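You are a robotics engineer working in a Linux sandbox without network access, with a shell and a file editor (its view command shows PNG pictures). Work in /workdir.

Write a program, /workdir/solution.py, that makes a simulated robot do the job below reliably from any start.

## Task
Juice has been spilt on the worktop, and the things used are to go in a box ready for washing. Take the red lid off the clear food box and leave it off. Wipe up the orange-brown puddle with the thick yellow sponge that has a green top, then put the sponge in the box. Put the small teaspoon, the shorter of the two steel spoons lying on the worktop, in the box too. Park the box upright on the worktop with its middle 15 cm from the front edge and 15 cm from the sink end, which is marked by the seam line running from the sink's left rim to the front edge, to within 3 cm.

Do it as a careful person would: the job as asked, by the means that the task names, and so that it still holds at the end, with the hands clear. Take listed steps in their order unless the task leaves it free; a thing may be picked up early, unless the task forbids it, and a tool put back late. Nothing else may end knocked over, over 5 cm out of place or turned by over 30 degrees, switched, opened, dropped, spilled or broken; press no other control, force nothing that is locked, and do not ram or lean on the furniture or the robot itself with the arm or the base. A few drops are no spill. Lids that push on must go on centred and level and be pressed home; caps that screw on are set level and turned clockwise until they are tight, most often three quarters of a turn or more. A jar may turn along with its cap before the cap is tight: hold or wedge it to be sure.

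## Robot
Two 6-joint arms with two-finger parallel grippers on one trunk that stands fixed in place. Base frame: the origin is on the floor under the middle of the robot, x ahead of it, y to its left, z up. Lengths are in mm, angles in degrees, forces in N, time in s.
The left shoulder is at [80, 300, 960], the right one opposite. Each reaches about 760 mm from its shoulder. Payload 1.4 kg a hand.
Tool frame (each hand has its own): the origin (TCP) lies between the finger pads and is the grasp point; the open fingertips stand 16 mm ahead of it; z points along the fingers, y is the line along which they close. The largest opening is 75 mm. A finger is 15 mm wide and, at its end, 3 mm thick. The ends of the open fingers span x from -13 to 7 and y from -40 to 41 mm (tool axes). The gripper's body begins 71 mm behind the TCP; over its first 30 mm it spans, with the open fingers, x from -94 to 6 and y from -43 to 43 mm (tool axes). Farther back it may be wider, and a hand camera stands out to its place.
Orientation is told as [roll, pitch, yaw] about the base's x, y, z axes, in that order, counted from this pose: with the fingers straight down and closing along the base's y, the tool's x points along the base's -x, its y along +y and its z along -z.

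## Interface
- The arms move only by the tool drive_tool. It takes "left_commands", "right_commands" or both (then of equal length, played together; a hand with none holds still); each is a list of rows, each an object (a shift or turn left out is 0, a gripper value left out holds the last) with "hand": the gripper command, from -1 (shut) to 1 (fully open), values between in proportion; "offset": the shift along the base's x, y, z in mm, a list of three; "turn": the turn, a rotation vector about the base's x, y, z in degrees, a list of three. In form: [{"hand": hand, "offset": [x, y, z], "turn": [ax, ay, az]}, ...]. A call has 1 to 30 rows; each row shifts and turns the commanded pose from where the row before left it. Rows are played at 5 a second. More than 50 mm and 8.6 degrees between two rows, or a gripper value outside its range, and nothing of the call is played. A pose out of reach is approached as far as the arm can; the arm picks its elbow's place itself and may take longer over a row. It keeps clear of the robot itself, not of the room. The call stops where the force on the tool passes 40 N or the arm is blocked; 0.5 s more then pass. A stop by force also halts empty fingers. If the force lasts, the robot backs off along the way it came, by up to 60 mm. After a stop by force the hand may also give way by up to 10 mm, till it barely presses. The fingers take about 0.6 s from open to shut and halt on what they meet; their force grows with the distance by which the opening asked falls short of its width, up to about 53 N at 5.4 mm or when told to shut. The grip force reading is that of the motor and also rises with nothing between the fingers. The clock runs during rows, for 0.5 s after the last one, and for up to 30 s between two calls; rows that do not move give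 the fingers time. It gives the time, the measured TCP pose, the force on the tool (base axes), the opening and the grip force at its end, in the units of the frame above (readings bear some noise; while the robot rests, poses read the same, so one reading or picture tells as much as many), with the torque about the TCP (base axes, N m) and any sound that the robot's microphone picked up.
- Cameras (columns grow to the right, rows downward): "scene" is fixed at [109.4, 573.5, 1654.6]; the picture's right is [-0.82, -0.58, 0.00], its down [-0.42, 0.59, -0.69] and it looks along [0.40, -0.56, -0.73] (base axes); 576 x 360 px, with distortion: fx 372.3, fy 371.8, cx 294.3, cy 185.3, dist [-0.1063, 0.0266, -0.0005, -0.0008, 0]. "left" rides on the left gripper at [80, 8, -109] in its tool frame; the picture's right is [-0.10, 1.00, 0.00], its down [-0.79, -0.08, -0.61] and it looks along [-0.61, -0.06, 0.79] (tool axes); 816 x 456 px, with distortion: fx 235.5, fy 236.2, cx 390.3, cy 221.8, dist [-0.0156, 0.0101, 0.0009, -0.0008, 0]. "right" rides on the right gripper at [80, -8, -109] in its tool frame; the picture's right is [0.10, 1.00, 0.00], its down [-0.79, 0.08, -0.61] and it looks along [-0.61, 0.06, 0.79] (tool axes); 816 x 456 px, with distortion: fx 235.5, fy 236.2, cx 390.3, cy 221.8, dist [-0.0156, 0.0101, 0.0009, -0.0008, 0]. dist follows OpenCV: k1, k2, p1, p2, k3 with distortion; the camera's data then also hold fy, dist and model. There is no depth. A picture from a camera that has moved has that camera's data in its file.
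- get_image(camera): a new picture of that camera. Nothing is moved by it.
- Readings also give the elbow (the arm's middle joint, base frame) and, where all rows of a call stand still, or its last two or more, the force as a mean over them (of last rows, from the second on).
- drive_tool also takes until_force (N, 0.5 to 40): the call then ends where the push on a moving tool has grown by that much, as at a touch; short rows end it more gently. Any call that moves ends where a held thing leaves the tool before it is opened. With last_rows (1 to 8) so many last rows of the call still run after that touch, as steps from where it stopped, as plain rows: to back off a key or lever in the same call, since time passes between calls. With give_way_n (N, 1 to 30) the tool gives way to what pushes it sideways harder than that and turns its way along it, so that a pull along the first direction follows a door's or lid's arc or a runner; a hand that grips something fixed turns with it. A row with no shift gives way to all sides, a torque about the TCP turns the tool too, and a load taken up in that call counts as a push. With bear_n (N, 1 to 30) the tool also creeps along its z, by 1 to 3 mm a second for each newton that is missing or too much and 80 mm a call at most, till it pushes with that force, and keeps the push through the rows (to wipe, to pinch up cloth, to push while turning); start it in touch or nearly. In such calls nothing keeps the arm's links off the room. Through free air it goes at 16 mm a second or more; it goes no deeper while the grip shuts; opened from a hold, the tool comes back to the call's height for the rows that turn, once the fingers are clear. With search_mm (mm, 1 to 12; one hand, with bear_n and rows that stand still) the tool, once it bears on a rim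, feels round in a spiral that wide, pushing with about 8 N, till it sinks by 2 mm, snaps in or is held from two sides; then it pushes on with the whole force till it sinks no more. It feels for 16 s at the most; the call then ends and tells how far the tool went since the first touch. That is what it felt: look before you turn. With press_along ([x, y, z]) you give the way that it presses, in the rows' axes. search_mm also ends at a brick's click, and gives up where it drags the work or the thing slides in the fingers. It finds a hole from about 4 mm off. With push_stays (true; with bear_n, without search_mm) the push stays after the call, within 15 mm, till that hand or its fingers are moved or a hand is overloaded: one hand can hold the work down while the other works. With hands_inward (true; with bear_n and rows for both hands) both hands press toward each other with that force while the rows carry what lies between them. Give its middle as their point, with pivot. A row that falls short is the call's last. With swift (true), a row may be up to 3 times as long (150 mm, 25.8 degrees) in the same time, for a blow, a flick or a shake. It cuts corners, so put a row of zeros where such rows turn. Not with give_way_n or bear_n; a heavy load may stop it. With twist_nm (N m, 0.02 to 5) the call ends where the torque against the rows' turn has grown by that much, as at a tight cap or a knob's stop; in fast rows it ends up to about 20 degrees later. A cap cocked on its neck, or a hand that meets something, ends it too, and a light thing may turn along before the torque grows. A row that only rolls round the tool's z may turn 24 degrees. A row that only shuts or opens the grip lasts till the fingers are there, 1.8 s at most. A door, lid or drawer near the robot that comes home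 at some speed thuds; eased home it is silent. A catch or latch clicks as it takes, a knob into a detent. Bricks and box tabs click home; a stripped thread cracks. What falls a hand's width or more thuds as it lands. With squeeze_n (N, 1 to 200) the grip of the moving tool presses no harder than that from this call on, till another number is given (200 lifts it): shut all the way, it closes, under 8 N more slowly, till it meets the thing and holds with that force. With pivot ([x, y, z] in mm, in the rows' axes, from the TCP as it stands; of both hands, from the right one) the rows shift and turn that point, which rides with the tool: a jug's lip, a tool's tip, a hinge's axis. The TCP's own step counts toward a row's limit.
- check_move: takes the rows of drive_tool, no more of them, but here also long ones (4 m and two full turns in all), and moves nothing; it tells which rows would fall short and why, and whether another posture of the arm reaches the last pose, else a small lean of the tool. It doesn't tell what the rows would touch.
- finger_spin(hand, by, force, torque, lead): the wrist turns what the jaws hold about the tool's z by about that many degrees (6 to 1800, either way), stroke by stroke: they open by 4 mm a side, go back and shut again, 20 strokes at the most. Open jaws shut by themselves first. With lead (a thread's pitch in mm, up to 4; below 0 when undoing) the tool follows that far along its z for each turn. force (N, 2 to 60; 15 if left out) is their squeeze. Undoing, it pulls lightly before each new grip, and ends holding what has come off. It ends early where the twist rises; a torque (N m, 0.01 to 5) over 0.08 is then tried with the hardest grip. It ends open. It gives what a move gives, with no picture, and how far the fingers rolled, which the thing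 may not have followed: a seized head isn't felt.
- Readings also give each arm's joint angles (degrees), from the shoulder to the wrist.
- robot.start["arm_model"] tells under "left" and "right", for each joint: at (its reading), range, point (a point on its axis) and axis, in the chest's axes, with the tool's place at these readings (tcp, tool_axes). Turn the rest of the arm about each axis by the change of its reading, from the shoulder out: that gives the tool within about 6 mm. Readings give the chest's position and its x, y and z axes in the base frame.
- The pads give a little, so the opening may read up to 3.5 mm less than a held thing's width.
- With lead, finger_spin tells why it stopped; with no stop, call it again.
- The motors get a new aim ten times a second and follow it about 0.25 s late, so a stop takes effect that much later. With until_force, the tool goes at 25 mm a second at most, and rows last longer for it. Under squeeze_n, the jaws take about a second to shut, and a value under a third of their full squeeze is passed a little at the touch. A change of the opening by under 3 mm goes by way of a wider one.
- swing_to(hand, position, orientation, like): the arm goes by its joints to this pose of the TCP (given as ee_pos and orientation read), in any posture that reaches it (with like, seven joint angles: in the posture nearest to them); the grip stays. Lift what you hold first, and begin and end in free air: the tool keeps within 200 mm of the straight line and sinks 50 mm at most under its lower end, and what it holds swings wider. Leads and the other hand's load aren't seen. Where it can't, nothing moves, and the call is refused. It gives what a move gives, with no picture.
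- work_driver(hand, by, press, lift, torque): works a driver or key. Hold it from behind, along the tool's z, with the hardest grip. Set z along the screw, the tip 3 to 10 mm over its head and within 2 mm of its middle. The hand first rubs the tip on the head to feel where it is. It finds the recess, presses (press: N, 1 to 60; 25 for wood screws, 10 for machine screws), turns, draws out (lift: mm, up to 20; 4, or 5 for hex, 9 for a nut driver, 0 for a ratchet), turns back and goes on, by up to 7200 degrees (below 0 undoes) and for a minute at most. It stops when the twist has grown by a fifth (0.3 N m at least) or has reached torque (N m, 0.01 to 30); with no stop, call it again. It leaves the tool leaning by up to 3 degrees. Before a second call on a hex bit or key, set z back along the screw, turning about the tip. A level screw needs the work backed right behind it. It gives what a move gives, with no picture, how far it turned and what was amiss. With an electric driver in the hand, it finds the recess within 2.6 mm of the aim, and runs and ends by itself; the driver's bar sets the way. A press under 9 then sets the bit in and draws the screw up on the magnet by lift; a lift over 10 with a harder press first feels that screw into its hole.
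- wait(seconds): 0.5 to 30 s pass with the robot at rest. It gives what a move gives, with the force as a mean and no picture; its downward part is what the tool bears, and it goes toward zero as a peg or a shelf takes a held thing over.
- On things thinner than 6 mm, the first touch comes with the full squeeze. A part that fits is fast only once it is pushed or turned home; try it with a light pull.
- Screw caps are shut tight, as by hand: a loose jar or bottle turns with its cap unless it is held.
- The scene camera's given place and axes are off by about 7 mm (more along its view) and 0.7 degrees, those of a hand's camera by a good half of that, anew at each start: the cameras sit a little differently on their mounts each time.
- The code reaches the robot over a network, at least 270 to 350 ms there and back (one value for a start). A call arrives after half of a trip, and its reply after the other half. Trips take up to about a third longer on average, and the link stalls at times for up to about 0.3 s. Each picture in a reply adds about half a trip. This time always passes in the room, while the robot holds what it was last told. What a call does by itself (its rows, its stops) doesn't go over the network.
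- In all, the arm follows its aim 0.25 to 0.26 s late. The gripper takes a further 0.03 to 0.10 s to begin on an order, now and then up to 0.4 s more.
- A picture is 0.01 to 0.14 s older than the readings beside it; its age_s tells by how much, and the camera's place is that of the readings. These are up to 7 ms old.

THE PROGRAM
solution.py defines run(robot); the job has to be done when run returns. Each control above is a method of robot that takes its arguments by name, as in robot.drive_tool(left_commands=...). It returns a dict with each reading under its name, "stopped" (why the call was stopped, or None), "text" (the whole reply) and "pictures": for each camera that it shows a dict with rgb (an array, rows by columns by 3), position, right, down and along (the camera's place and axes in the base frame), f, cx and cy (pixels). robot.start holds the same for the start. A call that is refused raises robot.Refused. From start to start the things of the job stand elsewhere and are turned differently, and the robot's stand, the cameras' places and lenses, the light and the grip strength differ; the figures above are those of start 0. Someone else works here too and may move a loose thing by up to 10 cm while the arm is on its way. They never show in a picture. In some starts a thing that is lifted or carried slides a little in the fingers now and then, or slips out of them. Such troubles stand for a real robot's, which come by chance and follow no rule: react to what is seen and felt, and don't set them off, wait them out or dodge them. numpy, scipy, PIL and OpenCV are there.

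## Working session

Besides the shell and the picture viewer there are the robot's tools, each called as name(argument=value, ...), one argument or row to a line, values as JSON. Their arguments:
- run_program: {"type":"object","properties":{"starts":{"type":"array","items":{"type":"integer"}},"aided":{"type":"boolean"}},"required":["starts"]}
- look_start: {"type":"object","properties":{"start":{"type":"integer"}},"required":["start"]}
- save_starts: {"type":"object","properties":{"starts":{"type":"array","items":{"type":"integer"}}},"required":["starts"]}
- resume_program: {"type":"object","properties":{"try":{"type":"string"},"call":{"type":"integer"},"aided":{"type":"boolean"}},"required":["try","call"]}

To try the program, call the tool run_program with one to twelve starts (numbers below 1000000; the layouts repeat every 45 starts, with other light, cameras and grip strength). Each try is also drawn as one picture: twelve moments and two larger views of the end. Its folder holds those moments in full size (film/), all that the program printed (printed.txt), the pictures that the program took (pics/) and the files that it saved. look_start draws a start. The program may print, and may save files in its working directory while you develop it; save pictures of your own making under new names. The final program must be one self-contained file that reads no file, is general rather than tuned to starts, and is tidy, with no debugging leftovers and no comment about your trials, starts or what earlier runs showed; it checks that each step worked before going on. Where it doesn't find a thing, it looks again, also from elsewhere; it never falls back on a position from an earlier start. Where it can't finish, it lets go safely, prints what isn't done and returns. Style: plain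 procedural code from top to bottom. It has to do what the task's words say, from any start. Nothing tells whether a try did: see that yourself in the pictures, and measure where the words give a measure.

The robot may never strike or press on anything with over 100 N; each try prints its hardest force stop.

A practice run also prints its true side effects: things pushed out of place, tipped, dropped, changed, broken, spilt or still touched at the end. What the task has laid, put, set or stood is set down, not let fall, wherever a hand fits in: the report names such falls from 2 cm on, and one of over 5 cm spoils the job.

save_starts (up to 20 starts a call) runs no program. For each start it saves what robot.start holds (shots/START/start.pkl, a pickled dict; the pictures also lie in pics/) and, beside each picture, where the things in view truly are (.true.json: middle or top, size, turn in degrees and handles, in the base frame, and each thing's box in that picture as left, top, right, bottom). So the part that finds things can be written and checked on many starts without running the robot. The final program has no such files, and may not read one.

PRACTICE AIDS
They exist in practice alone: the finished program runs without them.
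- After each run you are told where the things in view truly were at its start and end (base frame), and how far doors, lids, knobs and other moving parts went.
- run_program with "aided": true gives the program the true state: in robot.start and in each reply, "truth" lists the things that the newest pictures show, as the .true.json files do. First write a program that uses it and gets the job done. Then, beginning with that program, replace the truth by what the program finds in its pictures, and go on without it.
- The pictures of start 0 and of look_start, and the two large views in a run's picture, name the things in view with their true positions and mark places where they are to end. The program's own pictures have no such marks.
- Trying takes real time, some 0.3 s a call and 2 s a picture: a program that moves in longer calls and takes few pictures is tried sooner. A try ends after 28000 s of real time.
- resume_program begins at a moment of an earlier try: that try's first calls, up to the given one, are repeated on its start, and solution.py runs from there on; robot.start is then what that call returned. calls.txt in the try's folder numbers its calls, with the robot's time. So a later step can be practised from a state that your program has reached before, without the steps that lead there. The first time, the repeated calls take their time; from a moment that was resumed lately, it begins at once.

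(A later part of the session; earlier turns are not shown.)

```bash
cd /workdir/src; cat d_job.py | head -520
```

```text
# ---------------------------------------------------------------- handling things

def close_in(side, place, track, hold, offsets, width):
    """Bring the open hand to a hold by stages, looking at each; gives the thing's place, or None if it has gone."""
    for number, offset in enumerate(offsets):
        p, axes = holding(place, hold, offset)
        if not (move(side, p, axes, 20, 2, width) if number else travel(side, p, axes, width)):
            return None
        seen = track(look(side), place)
        if seen is None or apart(seen[0], place[0]) > (18 if number else 45):
            return None
        place = seen
    return place


def take_hold(side, place, hold, squeeze=200, width=0):
    if move(side, *holding(place, hold), 10, 2):
        STATE["held"][side] = pose(side)
        grip(side, width, squeeze)
    return side in STATE["held"]


def release(side, width):
    grip(side, width)
    STATE["held"].pop(side, None)


def put_back(side, width):
    """Set what the hand holds down where it was taken from, and open the fingers."""
    if side in STATE["held"] and squeezing(side):
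        p, axes = STATE["held"][side]
        if apart(pose(side)[0], p) > 30:
            travel(side, p + 40 * UP, axes)
        move(side, p, axes, 10)
    release(side, width)


def back_off(side, shift):
    p, axes = pose(side)
    move(side, p + shift, axes, 18)


def way_between(start, goal):
    """Places on the way from one upright place to another, all at the first one's height."""
    shift, swing = (goal[0] - start[0]) * [1, 1, 0], yaw_of(goal[1]) - yaw_of(start[1])
    return [(start[0] + share * shift, turn(UP, share * swing) @ start[1]) for share in (0.25, 0.5, 0.75, 1)]


def lens_clear(p, axes):
    """Whether the camera under a hand at this pose keeps off the box and the lid."""
    lens = p + axes @ LENS
    for (centre, own), top in ((STATE["box"], TOP + 60), (STATE["lid"], TOP + 25)):
        gap = np.maximum(np.abs((lens - centre) @ own)[:2] - [84, 47], 0)
        if np.hypot(*gap) < 30 and lens[2] - 30 < top:
            return False
    return True


def fingertip(side, p, most):
    """The hold that sets the shut fingers' tip on a point, from a hand tilted as little as the reach allows."""
    for tilt in range(45, most + 1, 5):
        axes = hand_axes(bearing(side, p), tilt, 90 if side == "right" else -90)
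        if reachable(side, p - 15 * axes[:, 2], axes):
            break
    return p - 15 * axes[:, 2], axes


def drag(side, place, track, spot, most, shift, swing):
    """Press a fingertip lightly on a spot of a thing, and shift and turn the thing with it."""
    p, axes = fingertip(side, place[0] + place[1] @ spot, most)
    hold = place[1].T @ (p - place[0]), place[1].T @ axes
    out = place[1].T @ heading(bearing(side, p))
    place = close_in(side, place, track, hold, (place[1].T @ UP * 70 - 40 * out, place[1].T @ UP * 22), 0)
    if place:
        tip, axes = place[0] + place[1] @ spot, holding(place, hold)[1]
        stroke = [(tip + shift * s, turn(UP, swing * s) @ axes) for s in np.linspace(0, 1, 5)]
        stroke = [(p - 15 * axes[:, 2], axes) for p, axes in stroke]
        if trace(side, stroke[:1], 10, -2 * UP):
            trace(side, stroke[1:], 10, -2 * UP)
        trace(side, [(pose(side)[0] + 30 * UP, pose(side)[1])])


# ---------------------------------------------------------------- the lid

LID_PINCH = {edge: (np.array([-28.0, edge * 51, 0]), hand_axes(-edge * 37, 84, -90 * edge)) for edge in (1, -1)}
LID_SQUEEZE = {"left": (np.array([0, 63, 3.5]), hand_axes(-40, 75, -90)), "right": (np.array([0, -62, 8.5]), hand_axes(90, 50))}
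LID_CARRY = (np.array([-40, -49, 2.0]), hand_axes(37, 80, 90))
LID_LAY = (np.array([-40, -49, 18.0]), hand_axes(37, 70, 90))
ROLL = 76


def roll_wrist(lid):
    """Bring the left hand over the lid with its camera underneath, halfway between the two sideways holds."""
    travel("left", lid[0] + lid[1] @ [-63, -20, 125], hand_axes(yaw_of(lid[1]) + 30, 55))


def pinch_lid(lid, hold, squeeze=200, track=track_lid):
    """Pinch a long edge of the lid with the left hand; gives the lid's place if that worked."""
    edge = np.sign(hold[0][1])
    p, axes = holding(upright(lid), hold, (-35, edge * 70, 60))
    if pose("left")[1][2, 1] * axes[2, 1] < -0.5:
        roll_wrist(upright(lid))
    if not travel("left", p, turn(np.cross(UP, axes[:, 2]), 19) @ axes, 54):
        return None
    lid = track(look("left"), lid)
    for away, rise in ((40, 8), (22, 0)):
        if lid is None or not move("left", *holding(upright(lid), hold, (-away / 2, edge * away, rise)), 30, 2):
            return None
        seen = track(look("left"), lid)
        lid = seen if seen and apart(seen[0], lid[0]) < 22 and slant(seen[1]) < 17 else None
    if lid and take_hold("left", upright(lid), hold, squeeze) and 12 < opening("left") < 24:
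        return upright(lid)
    return None


def leave_lid(lid, edge):
    release("left", 50)
    back_off("left", lid[1] @ [-18, edge * 32, 4])


def rolled(lid, angle):
    """The lid's place when the box is tipped to its left over its bottom edge, which slides back half the way."""
    axes = lid[1] @ turn([1, 0, 0], -angle)
    return lid[0] + (lid[1] - axes) @ [0, 36, -59] * [0.5, 0.5, 1], axes


def peel_lid(lid):
    """With the box tipped over, hold it down with the right hand while the left one pulls the lid's upper edge off."""
    tipped, yaw = rolled(lid, ROLL), yaw_of(lid[1])
    away, axes = heading(yaw + 90), hand_axes(yaw + 95, 48, 90)
    hold = np.array([0, -40, -38]) - 15 * tipped[1].T @ axes[:, 2], tipped[1].T @ axes
    offsets = [tipped[1].T @ (rise * UP - back * away) for back, rise in ((50, 70), (5, 35), (0, 14))]
    tipped = close_in("right", tipped, track_tipped_lid, hold, offsets, 0)
    STATE["sounds"].clear()
    if tipped:
        pressing, (p, hand) = solve("right", holding(tipped, hold)[0], axes), pose("left")
        sag = np.linalg.norm(forward("right", loaded("right", pressing, -16 * UP))[0] - forward("right", pressing)[0])
        start, pulling = joints("left"), solve("left", p, turn(heading(yaw), -8) @ hand)
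        if push("right", pressing, -16 * min(1.0, 113 / sag) * UP):
            for force in (4, 7, 9, 11, 13, 15):
                if not push("left", pulling, force * away) or "pop" in STATE["sounds"]:
                    break
        push("left", start, 0 * UP)
        push("right", pressing, 3 * UP)
    back_off("right", 60 * UP - 60 * away)
    rest("right")


def pop_lid(lid):
    """Snap the lid loose and leave it lying on the upright box; gives its place if that worked."""
    lid = pinch_lid(lid, LID_PINCH[-1])
    if lid is None:
        return None
    STATE["sounds"].clear()
    if trace("left", [holding(rolled(lid, angle), LID_PINCH[-1]) for angle in (10, 20, 30, 40, 50, 60, 68, ROLL)]):
        peel_lid(lid)
    trace("left", [holding(rolled(lid, angle), LID_PINCH[-1]) for angle in (68, 60, 50, 40, 30, 20, 9)], 12)
    leave_lid(lid, -1)
    return lid if "pop" in STATE["sounds"] and "snap" not in STATE["sounds"] else None


def shift_lid(lid):
    """A pinch would catch the box's lip, so lift the loose lid between both hands and lay it askew on the rim."""
    roll_wrist(lid)
    poses = {}
    for side, sign, width, track in (("left", 1, 0, track_lid), ("right", -1, 36, track_lid_edge)):
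        lid = close_in(side, upright(lid), track, LID_SQUEEZE[side], ((0, sign * 50, 50), (0, sign * 25, 5)), width)
        if lid is None:
            return None
        move(side, *holding(upright(lid), LID_SQUEEZE[side], (0, sign * 6, 0)), 15, 2)
        poses[side] = holding(upright(lid), LID_SQUEEZE[side])
    along, across = upright(lid)[1].T[:2]
    inward = {"left": -across, "right": across}
    for force, shifts in ((5, [2 * UP]), (5, [15 * UP, 32 * UP, 32 * UP - 55 * along, 10 * UP - 55 * along]), (0, [10 * UP - 55 * along])):
        steer({side: aims(side, [(p + shift, axes) for shift in shifts], force * inward[side]) for side, (p, axes) in poses.items()}, 8)
    for side in BASE:
        back_off(side, 5 * UP - 30 * inward[side])
    back_off("right", 50 * UP - 40 * across)
    return lid[0] - 55 * along + 3 * UP, upright(lid)[1]


def lay_lid_aside(lid, room):
    """Carry the lid that lies askew to the free place; gives False if the box turns out to hang on it."""
    lid = pinch_lid(lid, LID_CARRY, 8, track_loose_lid)
    if lid is None:
        return True
    p, axes = pose("left")
    move("left", p + 45 * UP, axes, 10)
    grip("left", 0)
    cam = look("left")
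    if fit_box(cam, (lid[0] + 16 * UP, lid[1]), 8, 6)[0] > 0.05 + fit_box(cam, STATE["box"], 24, 12)[0]:
        trace("left", [(p, axes)], 10)
        leave_lid(lid, -1)
        return False
    end, hand = holding(room, LID_LAY)
    way = [(p + [15, 150, 45], axes), (np.r_[end[:2], TOP + 105], turn(np.cross(UP, hand[:, 2]), -8) @ hand)]
    if trace("left", way, 30) and opening("left") > 8:
        for z in (TOP + 85, TOP + 60):
            move("left", np.r_[end[:2], z], hand, 12)
        grip("left", 0, 3)
        release("left", 26)
        trace("left", [(end, hand), holding(room, LID_LAY, (-30, -25, 0))], 8)
    return True


def draw_lid_aside(lid, goal):
    """Drag a lid that has slid off the box out of the way of the work."""
    shift = np.r_[(goal - lid[0])[:2], -80 * np.sin(np.radians(slant(lid[1])))]
    touch = np.r_[15 * (shift @ lid[1])[:2] / np.linalg.norm(shift), 0]
    drag("left", lid, track_loose_lid, touch, 60, shift, np.clip(-yaw_of(lid[1]), -30, 30))


def slide_shut_box(lid, goal):
    lid = pinch_lid(lid, LID_PINCH[1])
    if lid:
        trace("left", [holding(place, LID_PINCH[1]) for place in way_between(lid, goal)])
        leave_lid(goal, 1)
        return np.r_[goal[0][:2], lid[0][2]], goal[1]
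    return None


def take_lid_off(puddle):
    corner = STATE["corner"]
    room = find("room for the lid", "left", see_room_for_lid, corner + [105, 770, 0])
    bench = np.array([max(492, corner[0] + 107), puddle[1][:, 1].max() + 102, TOP + 59]), turn(UP, -32)
    spot, loose = bench[0] + [60, 0, 0], False
    for attempt in range(9):
        if "left" in STATE["held"]:
            release("left", 50)
        rest("right")
        lid = find("lid", "left", see_lid, spot)
        spot = lid[0]
        if lid[0][2] < TOP + 36 or slant(lid[1]) > 17:
            STATE["lid"] = lid
            if slant(lid[1]) < 17 and lid[0][1] > bench[0][1] + 150:
                return
            spot = np.array([corner[0] + 95, bench[0][1] + 185, TOP])
            draw_lid_aside(lid, spot)
            continue
        if loose and apart(lid[0], STATE["box"][0]) > 32:
            loose = lay_lid_aside(lid, room)
            spot = pose("left")[0] + [60, 60, 0]
            continue
        if not loose and (apart(lid[0], bench[0]) > 30 or abs(yaw_of(lid[1]) + 31) > 8):
            lid, spot = slide_shut_box(upright(lid), bench), bench[0]
        if lid and not loose:
            lid = pop_lid(upright(lid))
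            loose = lid is not None
        if lid:
            STATE["box"] = lid[0] - 29 * UP, upright(lid)[1]
            lid = shift_lid(upright(lid))
        if lid:
            rest("right")
            loose = lay_lid_aside(lid, room)
            spot = pose("left")[0] + [60, 60, 0]
    raise RuntimeError("the lid did not come off")


# ---------------------------------------------------------------- the box

def find_box(side, width=75):
    centre, axes = find("box", side, see_box, STATE["box"][0], width)
    STATE["box"] = centre, turn(UP, half_turn(yaw_of(axes)))
    return STATE["box"]


def slide_box(side, box, goal):
    """Pinch the middle of a long wall and slide the box, barely lifted, to a new place."""
    for tilt in (28, 33, 38, 43):
        hold = np.array([0, 41 if side == "left" else -41, 28.0]), hand_axes(0, tilt)
        if all(reachable(side, *holding(place, hold, (0, 0, 30))) for place in (box, goal)):
            break
    box = close_in(side, box, track_box, hold, ((-35, 0, 80), (-8, 0, 38)), 40)
    if box and take_hold(side, box, hold, 15) and opening(side) > 2.5:
        way = way_between(box, goal)
        if trace(side, [holding(place, hold, (0, 0, 2)) for place in way]):
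            trace(side, [holding(way[-1], hold, (0, 0, -1))], 8)
        STATE["box"] = pose(side)[0] - pose(side)[1] @ hold[1].T @ hold[0], way[-1][1]
    release(side, 30)
    back_off(side, 45 * UP)


def put_box(side, goal, within):
    for attempt in range(5):
        box = find_box(side)
        if apart(box[0], goal[0]) < within and abs(yaw_of(box[1]) - yaw_of(goal[1])) < 12:
            return box
        slide_box(side, box, goal)
    raise RuntimeError("the box could not be moved")


def loading_place(y):
    """A place for the box by the front edge, turned so that both hands can reach along it."""
    centre = np.array([max(STATE["corner"][0] + 105, 440), y, TOP + 30])
    return centre, turn(UP, 0.7 * bearing("right", centre) + 0.3 * bearing("left", centre))


def park_box():
    rest("left")
    for attempt in range(5):
        box = find_box("right")
        goal = STATE["corner"] + [150, 150, 30]
        if apart(box[0], goal) < 40:
            cam = peer("right", goal - [30, 70, 0], 280)
            corner, seen = see_marks(cam), track_box(cam, box)
            if corner is not None and seen:
                goal = box[0] + corner + [150, 150, 0] - seen[0]
            if apart(box[0], goal) < (10 if attempt < 3 else 20):
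                return
        slide_box("right", box, (goal, turn(UP, 10)))
    raise RuntimeError("the box did not come to its place")


# ---------------------------------------------------------------- the sponge

SPONGE_TILT = 42


def aligned(side, place):
    """The same place with its x axis pointing away from the arm."""
    azimuth = bearing(side, place[0])
    return place[0], turn(UP, azimuth + half_turn(yaw_of(place[1]) - azimuth))


def has_sponge():
    return "right" in STATE["held"] and squeezing("right")


def topple_sponge(sponge):
    """Push a standing sponge over onto its yellow side."""
    way = -sponge[1][:, 2] * [1, 1, 0] / np.hypot(*sponge[1][:2, 2])
    height = np.max(SPONGE @ sponge[1][2]) * UP * 0.55
    stroke = [fingertip("right", sponge[0] + height + way * d, 70) for d in (-50, 30)]
    if travel("right", *stroke[0], 0):
        trace("right", stroke[1:], 8)


def sponge_hold(sponge):
    """A hold across the sponge's width that is within easy reach, if there is one."""
    inward = np.sign(bearing("right", sponge[0]) - yaw_of(sponge[1]))
    for back, skew in ((0, 0), (-8, 0), (0, 6), (-8, 6), (0, 12), (-8, 12)):
        hold = np.array([back, 0, 10.0]), hand_axes(inward * skew, SPONGE_TILT)
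        if reachable("right", *holding(sponge, hold, (-12, 0, 30)), 24) and lens_clear(*holding(sponge, hold)):
            return hold
    return None


def draw_sponge(sponge):
    """Drag the sponge by its near end toward the arm and clear of the sink's rim, so that it turns lengthwise."""
    azimuth = bearing("right", sponge[0])
    off = yaw_of(sponge[1]) - azimuth
    askew = np.sin(np.radians(off))
    touch = np.array([-26 * abs(askew), -12 * askew, 13])
    shift = -heading(azimuth) * np.clip(apart(sponge[0], BASE["right"]) - 560, 25 + 40 * abs(askew), 160)
    shift[1] = max(shift[1], STATE["corner"][1] + 68 - (sponge[0] + sponge[1] @ touch)[1])
    drag("right", sponge, track_sponge, touch, 75, shift, -np.clip(off, -30, 30))
    return sponge[0] + shift


def take_sponge(spot):
    """Pick the sponge up; one that lies far off or crosswise is first drawn nearer, unless it sticks."""
    drawn_at = np.zeros(3)
    for attempt in range(9):
        put_back("right", 75)
        sponge = find("sponge", "right", see_sponge, spot)
        spot = sponge[0]
        if slant(sponge[1]) > 25:
            topple_sponge(sponge)
            continue
        sponge = aligned("right", sponge)
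        hold, off = sponge_hold(sponge), yaw_of(sponge[1]) - bearing("right", spot)
        if hold is None or (abs(off) > 45 and apart(spot, drawn_at) > 10):
            drawn_at, spot = spot, draw_sponge(sponge)
            continue
        sponge = close_in("right", sponge, track_sponge, hold, ((-35, 0, 65), (-12, 0, 30)), 75)
        if sponge and move("right", *holding(sponge, hold, (-4, 0, 26)), 10, 2) and take_hold("right", sponge, hold, width=28):
            back_off("right", 50 * UP)
            if has_sponge() and sits_level(look("right")):
                return hold
    raise RuntimeError("the sponge could not be picked up")


def wipe(points):
    """Rub the sponge over the points in overlapping strokes."""
    yaw = yaw_of(STATE["box"][1]) / 2
    local = points @ turn(UP, yaw)
    (x0, y0, _), (x1, y1, _) = local.min(0), local.max(0)
    inset = min(10, (y1 - y0) / 2)
    lanes = np.linspace(y0 + inset, y1 - inset, 1 + int(np.ceil((y1 - y0 - 2 * inset) / 28)))
    ends = [x1 + 18, x0 - 18]
    path = [turn(UP, yaw) @ [x, y, STATE["held"]["right"][0][2]] for k, y in enumerate(lanes) for x in ends[::(-1) ** k]]
    axes = hand_axes(yaw, SPONGE_TILT)
    if travel("right", path[0] + 40 * UP, axes, height=TOP + 110):
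        for p in path:
            if has_sponge():
                trace("right", [(np.r_[(pose("right")[0] + p)[:2] / 2, p[2]], axes), (p, axes)], 14, -3 * UP)
    trace("right", [(pose("right")[0] + 35 * UP, axes)])


def wipe_puddle(puddle):
    """Wipe until no juice is seen; gives the hold by which the sponge is still held."""
    spot, unwiped = puddle[0] + [160, -30, 0], [puddle[1]]
    for attempt in range(9):
        if not has_sponge():
            hold = take_sponge(spot)
        cam = peer("right", puddle[0], 230, width=None)
        juice = see_juice(cam, puddle[0], 90, 8) or unwiped
        if not (has_sponge() and sits_level(cam)):
            put_back("right", 75)
        elif juice:
            wipe(np.vstack(juice))
            unwiped = []
        else:
            return hold
        spot = pose("right")[0]
    raise RuntimeError("some juice is left")


def open_in_box(box, hold):
    """Lower the sponge and open the fingers by stages, easing them off the box's walls before each rise."""
    for rise in range(0, 43, 7):
        trace("right", [holding(box, hold, (0, 0, rise))], 8)
        if grip("right", grip("right", min(43 + 1.5 * rise, 66)) - 4) > 59:
            break
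    STATE["held"].pop("right")
    back_off("right", 40 * UP)


def load_sponge(hold):
    spot = pose("right")[0]
    for attempt in range(5):
        if not has_sponge():
            hold = take_sponge(spot)
        inside = np.array([hold[0][0], 0, 22.0]), hold[1]
        box = close_in("right", find_box("right", None), track_box, inside, ((-35, 0, 75), (-15, 0, 48)), None)
        if box and has_sponge():
            open_in_box(box, inside)
        spot = pose("right")[0]
        if not has_sponge():
            box = find_box("right")
            if see_load(look("right"), box)[0] > 2000:
                return
    raise RuntimeError("the sponge did not go into the box")


# ---------------------------------------------------------------- the teaspoon

def has_spoon():
    return "left" in STATE["held"] and opening("left") > 0.6


def spoon_hold(spoon):
    """A hold across the handle; shutting fingers turn the spoon their way, so the hand stands askew to spare the arm's reach."""
    off, holds = half_turn(yaw_of(spoon[1]) - bearing("left", spoon[0])), []
    for skew in range(-45, 46, 5):
        for tilt in (33, 38, 43):
            hold = np.array([-5, 0, 18.0]), hand_axes(bearing("left", spoon[0]) + off + skew - yaw_of(spoon[1]), tilt)
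            above = holding(spoon, hold, (0, 0, 25))
            if abs(off + skew) <= 60 and reachable("left", *above, 20) and lens_clear(*holding(spoon, hold)):
                holds.append((100 - abs(skew) - 0.3 * tilt - 1.5 * max(56 - solve("left", *above)[2], 0), hold))
    return best_of(holds, 0)


def take_spoon(spot):
    """Pick the teaspoon up; gives how far beyond its middle it is held, and the hand's tilt when it lies level."""
    for attempt in range(8):
        release("left", 75)
        spoon = find("teaspoon", "left", see_spoon, spot)
        spot, hold = spoon[0], spoon_hold(spoon)
        if hold is None:
            out = heading(bearing("left", spot))
            shift = -out * np.clip(apart(spot, BASE["left"]) - 545, 55, 140)
            lengthwise, crosswise, _ = out @ spoon[1]
            touch = (out * (12 + 12 * abs(crosswise)) - 5 * np.cross(UP, out)) @ spoon[1] + [5 - 35 * lengthwise, 0, 2]
            drag("left", spoon, track_spoon, touch, 60, shift, 0)
            spot = spot + shift
            continue
        back = hold[1][:, 2] * [1, 1, 0]
        spoon = close_in("left", spoon, track_spoon, hold, (70 * UP - 50 * back, 28 * UP - 10 * back), 50)
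        if spoon is None or not move("left", *holding(spoon, hold, 8 * UP), 10, 2):
            continue
        trace("left", [holding(spoon, hold)], 6, -1.5 * UP)
        p, axes = STATE["held"]["left"] = pose("left")
        grip("left", 0, 20)
        trace("left", [(p + 40 * UP, axes)])
        if has_spoon():
            return hold[0][0] * np.sign(hold[1][0, 2]), slant(axes)
    raise RuntimeError("the teaspoon could not be picked up")


def dipped(grasp, angle, x, z):
    """The hold that has the teaspoon's near end at x and z in the box, and its far end raised."""
    return np.array([x, 0, z]) + turn([0, 1, 0], -angle) @ [62 + grasp[0], 0, 5], hand_axes(0, grasp[1] + angle)


def load_spoon():
    """Dip the teaspoon's near end into the box and draw it against the wall, so that the far end clears the rim."""
    spot = STATE["corner"] + [290, 490, 0]
    for attempt in range(5):
        if not has_spoon():
            grasp = take_spoon(spot)
        box = close_in("left", find_box("left", None), track_box, dipped(grasp, 18, -48, 17), ((-75, 0, 60), (-60, 0, 35)), None)
        if box and has_spoon():
            move("left", *holding(box, dipped(grasp, 18, -48, 45)), 20, 2)
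            stages = ((18, -48, 17), (18, -66, 15), (18, -88, 15), (6, -87, 16))
            trace("left", [holding(box, dipped(grasp, *stage)) for stage in stages], 6)
            release("left", 16)
            back_off("left", 60 * UP)
        if not has_spoon():
            box = find_box("left")
            if see_load(look("left"), box)[1] > 300:
                return
    raise RuntimeError("the teaspoon did not go into the box")


# ---------------------------------------------------------------- the job

def wake_up(robot):
```

```bash
cd /workdir/src; sed -n 518,570p d_job.py; cat b_pic.py
```

```text
# ---------------------------------------------------------------- the job

def wake_up(robot):
    STATE.update(robot=robot, reply=robot.start)
    STATE["twist"]["scene"] = np.eye(3)
    for side in BASE:
        STATE["twist"][side], STATE["aim"][side] = np.eye(3), joints(side)
        cam, (p, axes) = camera(robot.start["pictures"][side]), read_pose(side)
        STATE["lens"][side], STATE["mount"][side] = (cam["t"] - p) @ axes, mount_error(cam, p, axes)
    for side in BASE:
        p, axes = pose(side)
        if p[2] < CLEAR - 30:
            move(side, np.r_[p[:2], CLEAR - 10], turn(np.cross(UP, heading(joints(side)[0])), -10) @ axes)


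def let_go():
    for side in list(STATE["held"]):
        put_back(side, min(75, opening(side) + 40))
    for side in BASE:
        rest(side)


def run(robot):
    to_do = ["take the lid off", "wipe up the puddle", "put the sponge in the box", "put the teaspoon in the box", "park the box"]
    try:
        wake_up(robot)
        STATE["corner"] = find("seam", "right", see_marks, np.array([400.0, -230.0]))
        puddle = find("puddle", "right", see_puddle, STATE["corner"] + [170, 170, 0])
        take_lid_off(puddle)
        to_do.pop(0)
        put_box("left", loading_place(puddle[1][:, 1].max() + 110), 20)
        rest("left")
        hold = wipe_puddle(puddle)
        to_do.pop(0)
        load_sponge(hold)
        to_do.pop(0)
        rest("right")
        load_spoon()
        to_do.pop(0)
        park_box()
        to_do.pop(0)
    except (RuntimeError, robot.Refused) as trouble:
        print("Stopped:", trouble)
        print("Not done:", "; ".join(to_do))
    let_go()


# ---------------------------------------------------------------- pictures

FINGERTIPS = np.array([[7, -39.2, 15], [7, 39.2, 15.0]])
LENS = np.array([80.0, 0.0, -109.0])


def morph(mask, operation, size):
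    return cv2.morphologyEx(mask.astype(np.uint8), operation, cv2.getStructuringElement(cv2.MORPH_ELLIPSE, (size, size))) > 0


def patches(mask, least):
    count, labels, stats, _ = cv2.connectedComponentsWithStats(mask.astype(np.uint8))
    return [labels == i for i in 1 + np.argsort(-stats[1:, 4]) if stats[i, 4] >= least]


def union(masks, like):
    return np.any([np.zeros(like.shape, bool), *masks], axis=0)


def middle_pixel(mask):
    return np.argwhere(mask).mean(0)[::-1]


def camera(picture):
    """A camera's data with its picture's brightness and tints, counted from the room's pale surfaces."""
    rgb = cv2.GaussianBlur(picture["rgb"].astype(np.float32), (0, 0), 0.6)
    low, high = np.percentile(rgb[..., 1], [50, 90])
    rgb *= 200 / np.median(rgb[(rgb[..., 1] >= low) & (rgb[..., 1] <= high)], axis=0)
    r, g, b = cv2.split(np.log(rgb + 10))
    dark = morph((rgb.max(2) < 105) & (np.abs(r - g) < 0.22) & (np.abs(g - b + 0.1) < 0.3), cv2.MORPH_OPEN, 3)
    arms = union([patch for patch in patches(dark, 600) if patch[[0, -1]].any() or patch[:, [0, -1]].any()], dark)
    u, _, v = np.linalg.svd(np.array([picture["right"], picture["down"], picture["along"]], float).T)
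    return {"grey": rgb.mean(2), "bright": rgb.max(2), "red": r - g, "yellow": g - b,
            "hidden": morph(morph(arms, cv2.MORPH_CLOSE, 7), cv2.MORPH_DILATE, 5),
            "R": u @ v, "t": np.array(picture["position"], float), "dist": np.array(picture.get("dist", np.zeros(5)), float),
            "K": np.array([[picture["f"], 0, picture["cx"]], [0, picture.get("fy", picture["f"]), picture["cy"]], [0, 0, 1.0]])}


def undistort(cam, pixels):
    return cv2.undistortPoints(np.asarray(pixels, float).reshape(-1, 1, 2), cam["K"], cam["dist"]).reshape(-1, 2)


def rays(cam, pixels):
    flat = undistort(cam, pixels)
    d = np.c_[flat, np.ones(len(flat))] @ cam["R"].T
    return d / np.linalg.norm(d, axis=1)[:, None]


def on_plane(cam, pixel, z):
    d = rays(cam, pixel)[0]
    return cam["t"] + d * (z - cam["t"][2]) / min(d[2], -1e-3)


def project(cam, points):
    q = (np.asarray(points, float).reshape(-1, 3) - cam["t"]) @ cam["R"]
    x, y = np.clip(q[:, :2] / np.maximum(q[:, 2:], 1e-3), -2.5, 2.5).T
    r = x * x + y * y
    k1, k2, p1, p2, k3 = cam["dist"]
    g = 1 + r * (k1 + r * (k2 + r * k3))
    flat = np.c_[x * g + 2 * p1 * x * y + p2 * (r + 2 * x * x), y * g + p1 * (r + 2 * y * y) + 2 * p2 * x * y]
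    return flat * np.diag(cam["K"])[:2] + cam["K"][:2, 2]


def sample(cam, field, points):
    """The picture's values at a table of points in space; not a number where they can't be seen."""
    pixels = project(cam, points).astype(np.float32).reshape(len(points), -1, 2)
    return cv2.remap(np.where(cam["hidden"], np.nan, field).astype(np.float32), pixels, None, cv2.INTER_LINEAR, borderValue=np.nan)


def overhead(xs, ys, z=TOP):
    return np.stack(np.meshgrid(xs, ys, [z], indexing="ij"), -1)[:, :, 0]


def around(centre, reach, step, z=TOP):
    steps = np.arange(-reach, reach + 1, step)
    return overhead(centre[0] + steps, centre[1] + steps, z)


def silhouette(cam, points):
    mask = np.zeros(cam["grey"].shape, np.uint8)
    cv2.fillConvexPoly(mask, cv2.convexHull(project(cam, points).round().astype(np.int32)), 1)
    return mask > 0


def in_view(cam, shape, place):
    """Whether nearly all of a thing at this place would show in the picture."""
    return place is not None and np.isnan(sample(cam, cam["grey"], shape @ place[1].T + place[0])).mean() < 0.12


def slopes(cam):
    """The picture's sharp edges as complex numbers, in units of its grain; soft shadows are left out."""
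    grey = np.log(cam["grey"] + 30)
    grey -= cv2.GaussianBlur(grey, (0, 0), 1.5)
    slope = cv2.Sobel(grey, -1, 1, 0) + 1j * cv2.Sobel(grey, -1, 0, 1)
    return slope / np.median(np.abs(slope[~cam["hidden"]]))


def glitter(cam):
    """Near 1 where the picture has sharp detail, near 0 on the plain worktop."""
    grey = np.log(cam["grey"] + 30)
    slope = cv2.GaussianBlur(np.hypot(cv2.Sobel(grey, -1, 1, 0), cv2.Sobel(grey, -1, 0, 1)), (0, 0), 1.0)
    plain = np.percentile(slope[~cam["hidden"]], 30)
    return np.tanh(np.maximum(slope - 1.3 * plain, 0) / (2 * plain + 0.08))


def coloured(cam):
    return morph((np.abs(cam["yellow"]) > 0.2) | (np.abs(cam["red"]) > 0.13), cv2.MORPH_DILATE, 5)


def find_fingertips(cam, p, axes):
    """The pixels of the two open fingertips, by matching their outline."""
    grey = np.log(cam["bright"] + 15)
    shape = np.array([(-31, 35), (-21, 25), (-13, 15), (-8.7, 10), (-3.6, 3), (-2, 0.6), (0, 0), (2, 0.6), (3.3, 3),
                      (4.2, 6), (4.7, 10), (5, 15), (4.8, 25), (4.7, 35)])
    edge = np.vstack([np.linspace(a, b, 3, endpoint=False) for a, b in zip(shape, shape[1:])])
    tips = project(cam, p + FINGERTIPS @ axes.T)
    lean = 0.45 * np.arcsin((tips[1, 1] - tips[0, 1]) / np.linalg.norm(tips[1] - tips[0]))
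    for k, sign in enumerate((1, -1)):
        outline = (edge * [sign, 1]) @ np.array([[np.cos(lean), np.sin(lean)], [-np.sin(lean), np.cos(lean)]])
        tangent = np.gradient(outline, axis=0)
        normal = 1.3 * sign * np.c_[tangent[:, 1], -tangent[:, 0]] / np.linalg.norm(tangent, axis=1)[:, None]
        for span, step in ((16, 1), (1, 0.2)):
            d = np.arange(-span, span + 0.01, step)
            places = np.stack(np.meshgrid(d, d), -1).reshape(-1, 1, 2) + tips[k]
            outside, inside = (map_coordinates(grey, (places + outline + n).T[::-1], order=1) for n in (normal, -normal))
            tips[k] = places[np.minimum(outside - inside, 1.0).mean(0).argmax(), 0]
    return tips


def mount_error(cam, p, axes):
    """The shift of a hand's camera, in the tool's axes, that puts the fingertips where they are seen."""
    across = [np.eye(3) - np.outer(d, d) for d in rays(cam, find_fingertips(cam, p, axes))]
    known = np.concatenate([a @ tip for a, tip in zip(across, p + FINGERTIPS @ axes.T - cam["t"])] + [np.zeros(3)])
    return axes.T @ np.linalg.lstsq(np.vstack(across + [0.05 * np.eye(3)]), known, rcond=None)[0]


def level(cam):
    """The small turn that lays the picture's straight lines along the room's axes, and its doubt in degrees."""
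    grey = cv2.createCLAHE(2.5, (8, 5)).apply(np.clip(cv2.GaussianBlur(cam["grey"], (0, 0), 0.5), 0, 255).astype(np.uint8))
    lines = cv2.createLineSegmentDetector().detect(grey)[0]
    lines = np.zeros((0, 4)) if lines is None else lines.reshape(-1, 4)
    length = np.linalg.norm(lines[:, :2] - lines[:, 2:], axis=1)
    middle = np.clip(((lines[:, :2] + lines[:, 2:]) / 2).astype(int), 0, np.array(grey.shape[::-1]) - 1)
    keep = (length > 16) & ~morph(cam["hidden"], cv2.MORPH_DILATE, 5)[middle[:, 1], middle[:, 0]]
    if keep.sum() < 5:
        return np.eye(3), np.inf
    a, b, length = rays(cam, lines[keep, :2]), rays(cam, lines[keep, 2:]), length[keep]
    normals, middles = (v / np.linalg.norm(v, axis=1)[:, None] for v in (np.cross(a, b), a + b))
    twist, noise, index = np.eye(3), np.hypot(0.004, 0.35 / length), np.arange(len(length))
    for wide in (0.09, 0.07, 0.05, 0.035, 0.025, 0.015, 0.01, 0.005, 0.003, 0, 0):
        n = normals @ twist.T
        lever = np.sqrt(1.02 - (middles @ twist.T) ** 2)
        axis = np.abs(n / lever).argmin(1)
        error = (n / lever)[index, axis]
        slope = np.cross(n, np.eye(3)[axis]) / lever[index, axis][:, None]
        weight = (length / 30 if wide > 0.02 else 1) / ((1 + (error / np.hypot(wide, 2 * noise)) ** 2) * np.hypot(noise, wide / 3)) ** 2
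        stiffness = slope.T @ (weight[:, None] * slope) + np.eye(3) / 0.05 ** 2
        pull = slope.T @ (weight * error) + Rotation.from_matrix(twist).as_rotvec() / 0.05 ** 2
        twist = Rotation.from_rotvec(-np.linalg.solve(stiffness, pull)).as_matrix() @ twist
    return twist, np.degrees(np.linalg.eigvalsh(stiffness).min() ** -0.5)


def steady_picture(name):
    """A picture from a camera that stands where the arm's last reading has it; a stretched arm swings for a while."""
    for attempt in range(5):
        picture = STATE["robot"].get_image(camera=name)["pictures"][name]
        if name == "scene":
            break
        p, axes = read_pose(name)
        if np.linalg.norm(p + axes @ STATE["lens"][name] - picture["position"]) < 3:
            break
        STATE["reply"] = STATE["robot"].wait(seconds=0.5)
    return picture


def look(name):
    cam = camera(steady_picture(name))
    twist, doubt = level(cam)
    if doubt < 0.3:
        STATE["twist"][name] = twist
    if name != "scene":
        p, axes = read_pose(name)
        cam["t"] = p + STATE["twist"][name] @ (cam["t"] + axes @ STATE["mount"][name] - p)
    cam["R"] = STATE["twist"][name] @ cam["R"]
    return cam


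def peer(side, spot, height=210, swing=0, width=75):
    """Look at a spot of the worktop from above, so that it shows below the fingertips or, with no width, below what they hold."""
    azimuth, views = bearing(side, spot) + swing, []
    for lower in (0, 25, 50):
        for tilt in range(15, 70, 5):
            axes, sight = hand_axes(azimuth, tilt), hand_axes(azimuth, tilt + (14 if width else 5))[:, 2]
            p = np.r_[spot[:2], TOP] + sight * (height - lower) / sight[2] - axes @ LENS
            views.append((np.r_[p[:2], max(p[2], CLEAR)], axes))
    views = [view for view in views if (view[0] - BASE[side]) @ heading(bearing(side, spot)) > 220]
    if views:
        travel(side, *next((view for view in views if reachable(side, *view, 30)), views[0]), width)
    return look(side)


# ---------------------------------------------------------------- fitting shapes

def ring(length, width, radius, z):
    angle = np.radians(np.linspace(0, 90, 6) + 90 * np.arange(4)[:, None]).ravel()
    corners = np.repeat([(1, 1), (-1, 1), (-1, -1), (1, -1)], 6, axis=0) * [length / 2 - radius, width / 2 - radius]
    return np.c_[corners + radius * np.c_[np.cos(angle), np.sin(angle)], np.full(24, z)]


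def rim(*size):
    """Closely spaced points round a ring, with their outward normals."""
    points = ring(*size)
    points = np.vstack([np.linspace(a, b, 1 + int(apart(a, b) / 9), endpoint=False) for a, b in zip(points, np.roll(points, -1, 0))])
    normals = np.cross(np.roll(points, -1, 0) - np.roll(points, 1, 0), UP)
    return points, normals / np.linalg.norm(normals, axis=1)[:, None]


def hull_distance(corners, points):
    hull = corners[cv2.convexHull(corners.astype(np.float32), returnPoints=False)[:, 0]]
    edge = np.roll(hull, -1, 0) - hull
    normal = np.c_[edge[:, 1], -edge[:, 0]] / np.maximum(np.linalg.norm(edge, axis=1), 1e-9)[:, None]
    return (points @ normal.T - (hull * normal).sum(1)).max(1)


def free_outline(cam, mask):
    """The pixels on a patch's convex outline that neither a gripper nor the picture's border cuts off."""
    pixels = np.vstack([c[:, 0] for c in cv2.findContours(mask.astype(np.uint8), cv2.RETR_EXTERNAL, cv2.CHAIN_APPROX_NONE)[0]])
    flat = undistort(cam, pixels) * cam["K"][0, 0]
    hidden = morph(cam["hidden"], cv2.MORPH_DILATE, 3)
    hidden[:2] = hidden[-2:] = hidden[:, :2] = hidden[:, -2:] = True
    return pixels[(hull_distance(flat, flat) > -2) & ~hidden[pixels[:, 1], pixels[:, 0]]]


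def settle(cam, shape, place, seen, give):
    """Shift and turn a convex shape till its outline runs through the seen points; gives its place and the gaps."""
    def gaps(v):
        corners = (shape @ (turn(v[3:], 1) @ place[1]).T + place[0] + v[:3] - cam["t"]) @ cam["R"]
        return hull_distance(corners[:, :2] / np.maximum(corners[:, 2:], 5), seen) * cam["K"][0, 0] + 0.7

    def misfit(v, slack):
        gap = gaps(v)
        return np.r_[gap / np.hypot(1, gap / slack) ** 0.7, 4.5 * v / give]

    v = np.zeros(6)
    for slack in (6, 1):
        v = least_squares(misfit, v, x_scale=[1, 1, 1, 0.5, 0.5, 0.5], max_nfev=25, args=(slack,)).x
    return (place[0] + v[:3], turn(v[3:], 1) @ place[1]), gaps(v)


def fit_shape(cam, parts, shape, place, give, filled=0.6):
    """Fit a shape to the patches near its place; give is the spread allowed, in mm and degrees."""
    centre, axes = place
    near = morph(silhouette(cam, 1.35 * shape @ axes.T + centre), cv2.MORPH_DILATE, 21)
    parts = [patch for patch in parts if near[patch].mean() > 0.4]
    own = union([patch for patch in parts if patch.sum() > 0.15 * parts[0].sum()], near)
    outline = free_outline(cam, own) if own.any() else []
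    drawn = silhouette(cam, shape @ axes.T + centre) & ~cam["hidden"]
    if len(outline) < 20 or not drawn.any():
        return 0.0, place
    seen = undistort(cam, outline[::1 + len(outline) // 150])
    off_centre = np.subtract(*rays(cam, [middle_pixel(own), middle_pixel(drawn)])) * np.linalg.norm(centre - cam["t"])
    fits = []
    for shift in (0, off_centre):
        place, gaps = settle(cam, shape, (centre + shift, axes), seen, give)
        drawn = silhouette(cam, shape @ place[1].T + place[0]) & ~cam["hidden"]
        fits.append((np.mean(np.abs(gaps) < 1.8) * min(1.0, (own & drawn).sum() / (filled * drawn.sum() + 1)), place))
        if fits[0][0] > 0.92:
            break
    return max(fits, key=lambda fit: fit[0])


def placed(points, poses):
    c, s = np.cos(np.radians(poses[:, 3:])), np.sin(np.radians(poses[:, 3:]))
    x, y, z = points.T
    return np.stack([c * x - s * y, s * x + c * y, z + 0 * c], -1) + poses[:, None, :3]


def sweep(cam, score, place, spans, steps):
    """The best-scoring upright place on ever finer grids of x, y, z (along the line of sight) and yaw."""
    poses, steps, ways = np.array([[*place[0], yaw_of(place[1])]]), np.array(steps, float), np.eye(4)
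    ways[2, :3] = (cam["t"] - place[0]) / max(cam["t"][2] - place[0][2], 50)
    for slack in (3.0, 2.0, 1.3, 1.0, 1.0):
        grid = np.meshgrid(*[np.arange(-(span // step), span // step + 1) * step for span, step in zip(spans, steps)])
        poses = (poses[:, None] + np.stack(grid, -1).reshape(-1, 4) @ ways).reshape(-1, 4)
        scores = np.concatenate([score(part, slack) for part in np.array_split(poses, 1 + len(poses) // 5000)])
        poses = poses[np.argsort(-scores)[:12]]
        spans = steps = steps / 1.8
    return scores.max(), (poses[0, :3], turn(UP, poses[0, 3]))


def best_of(fits, least):
    score, place = max(fits, key=lambda fit: fit[0], default=(0.0, None))
    return place if score > least else None
```

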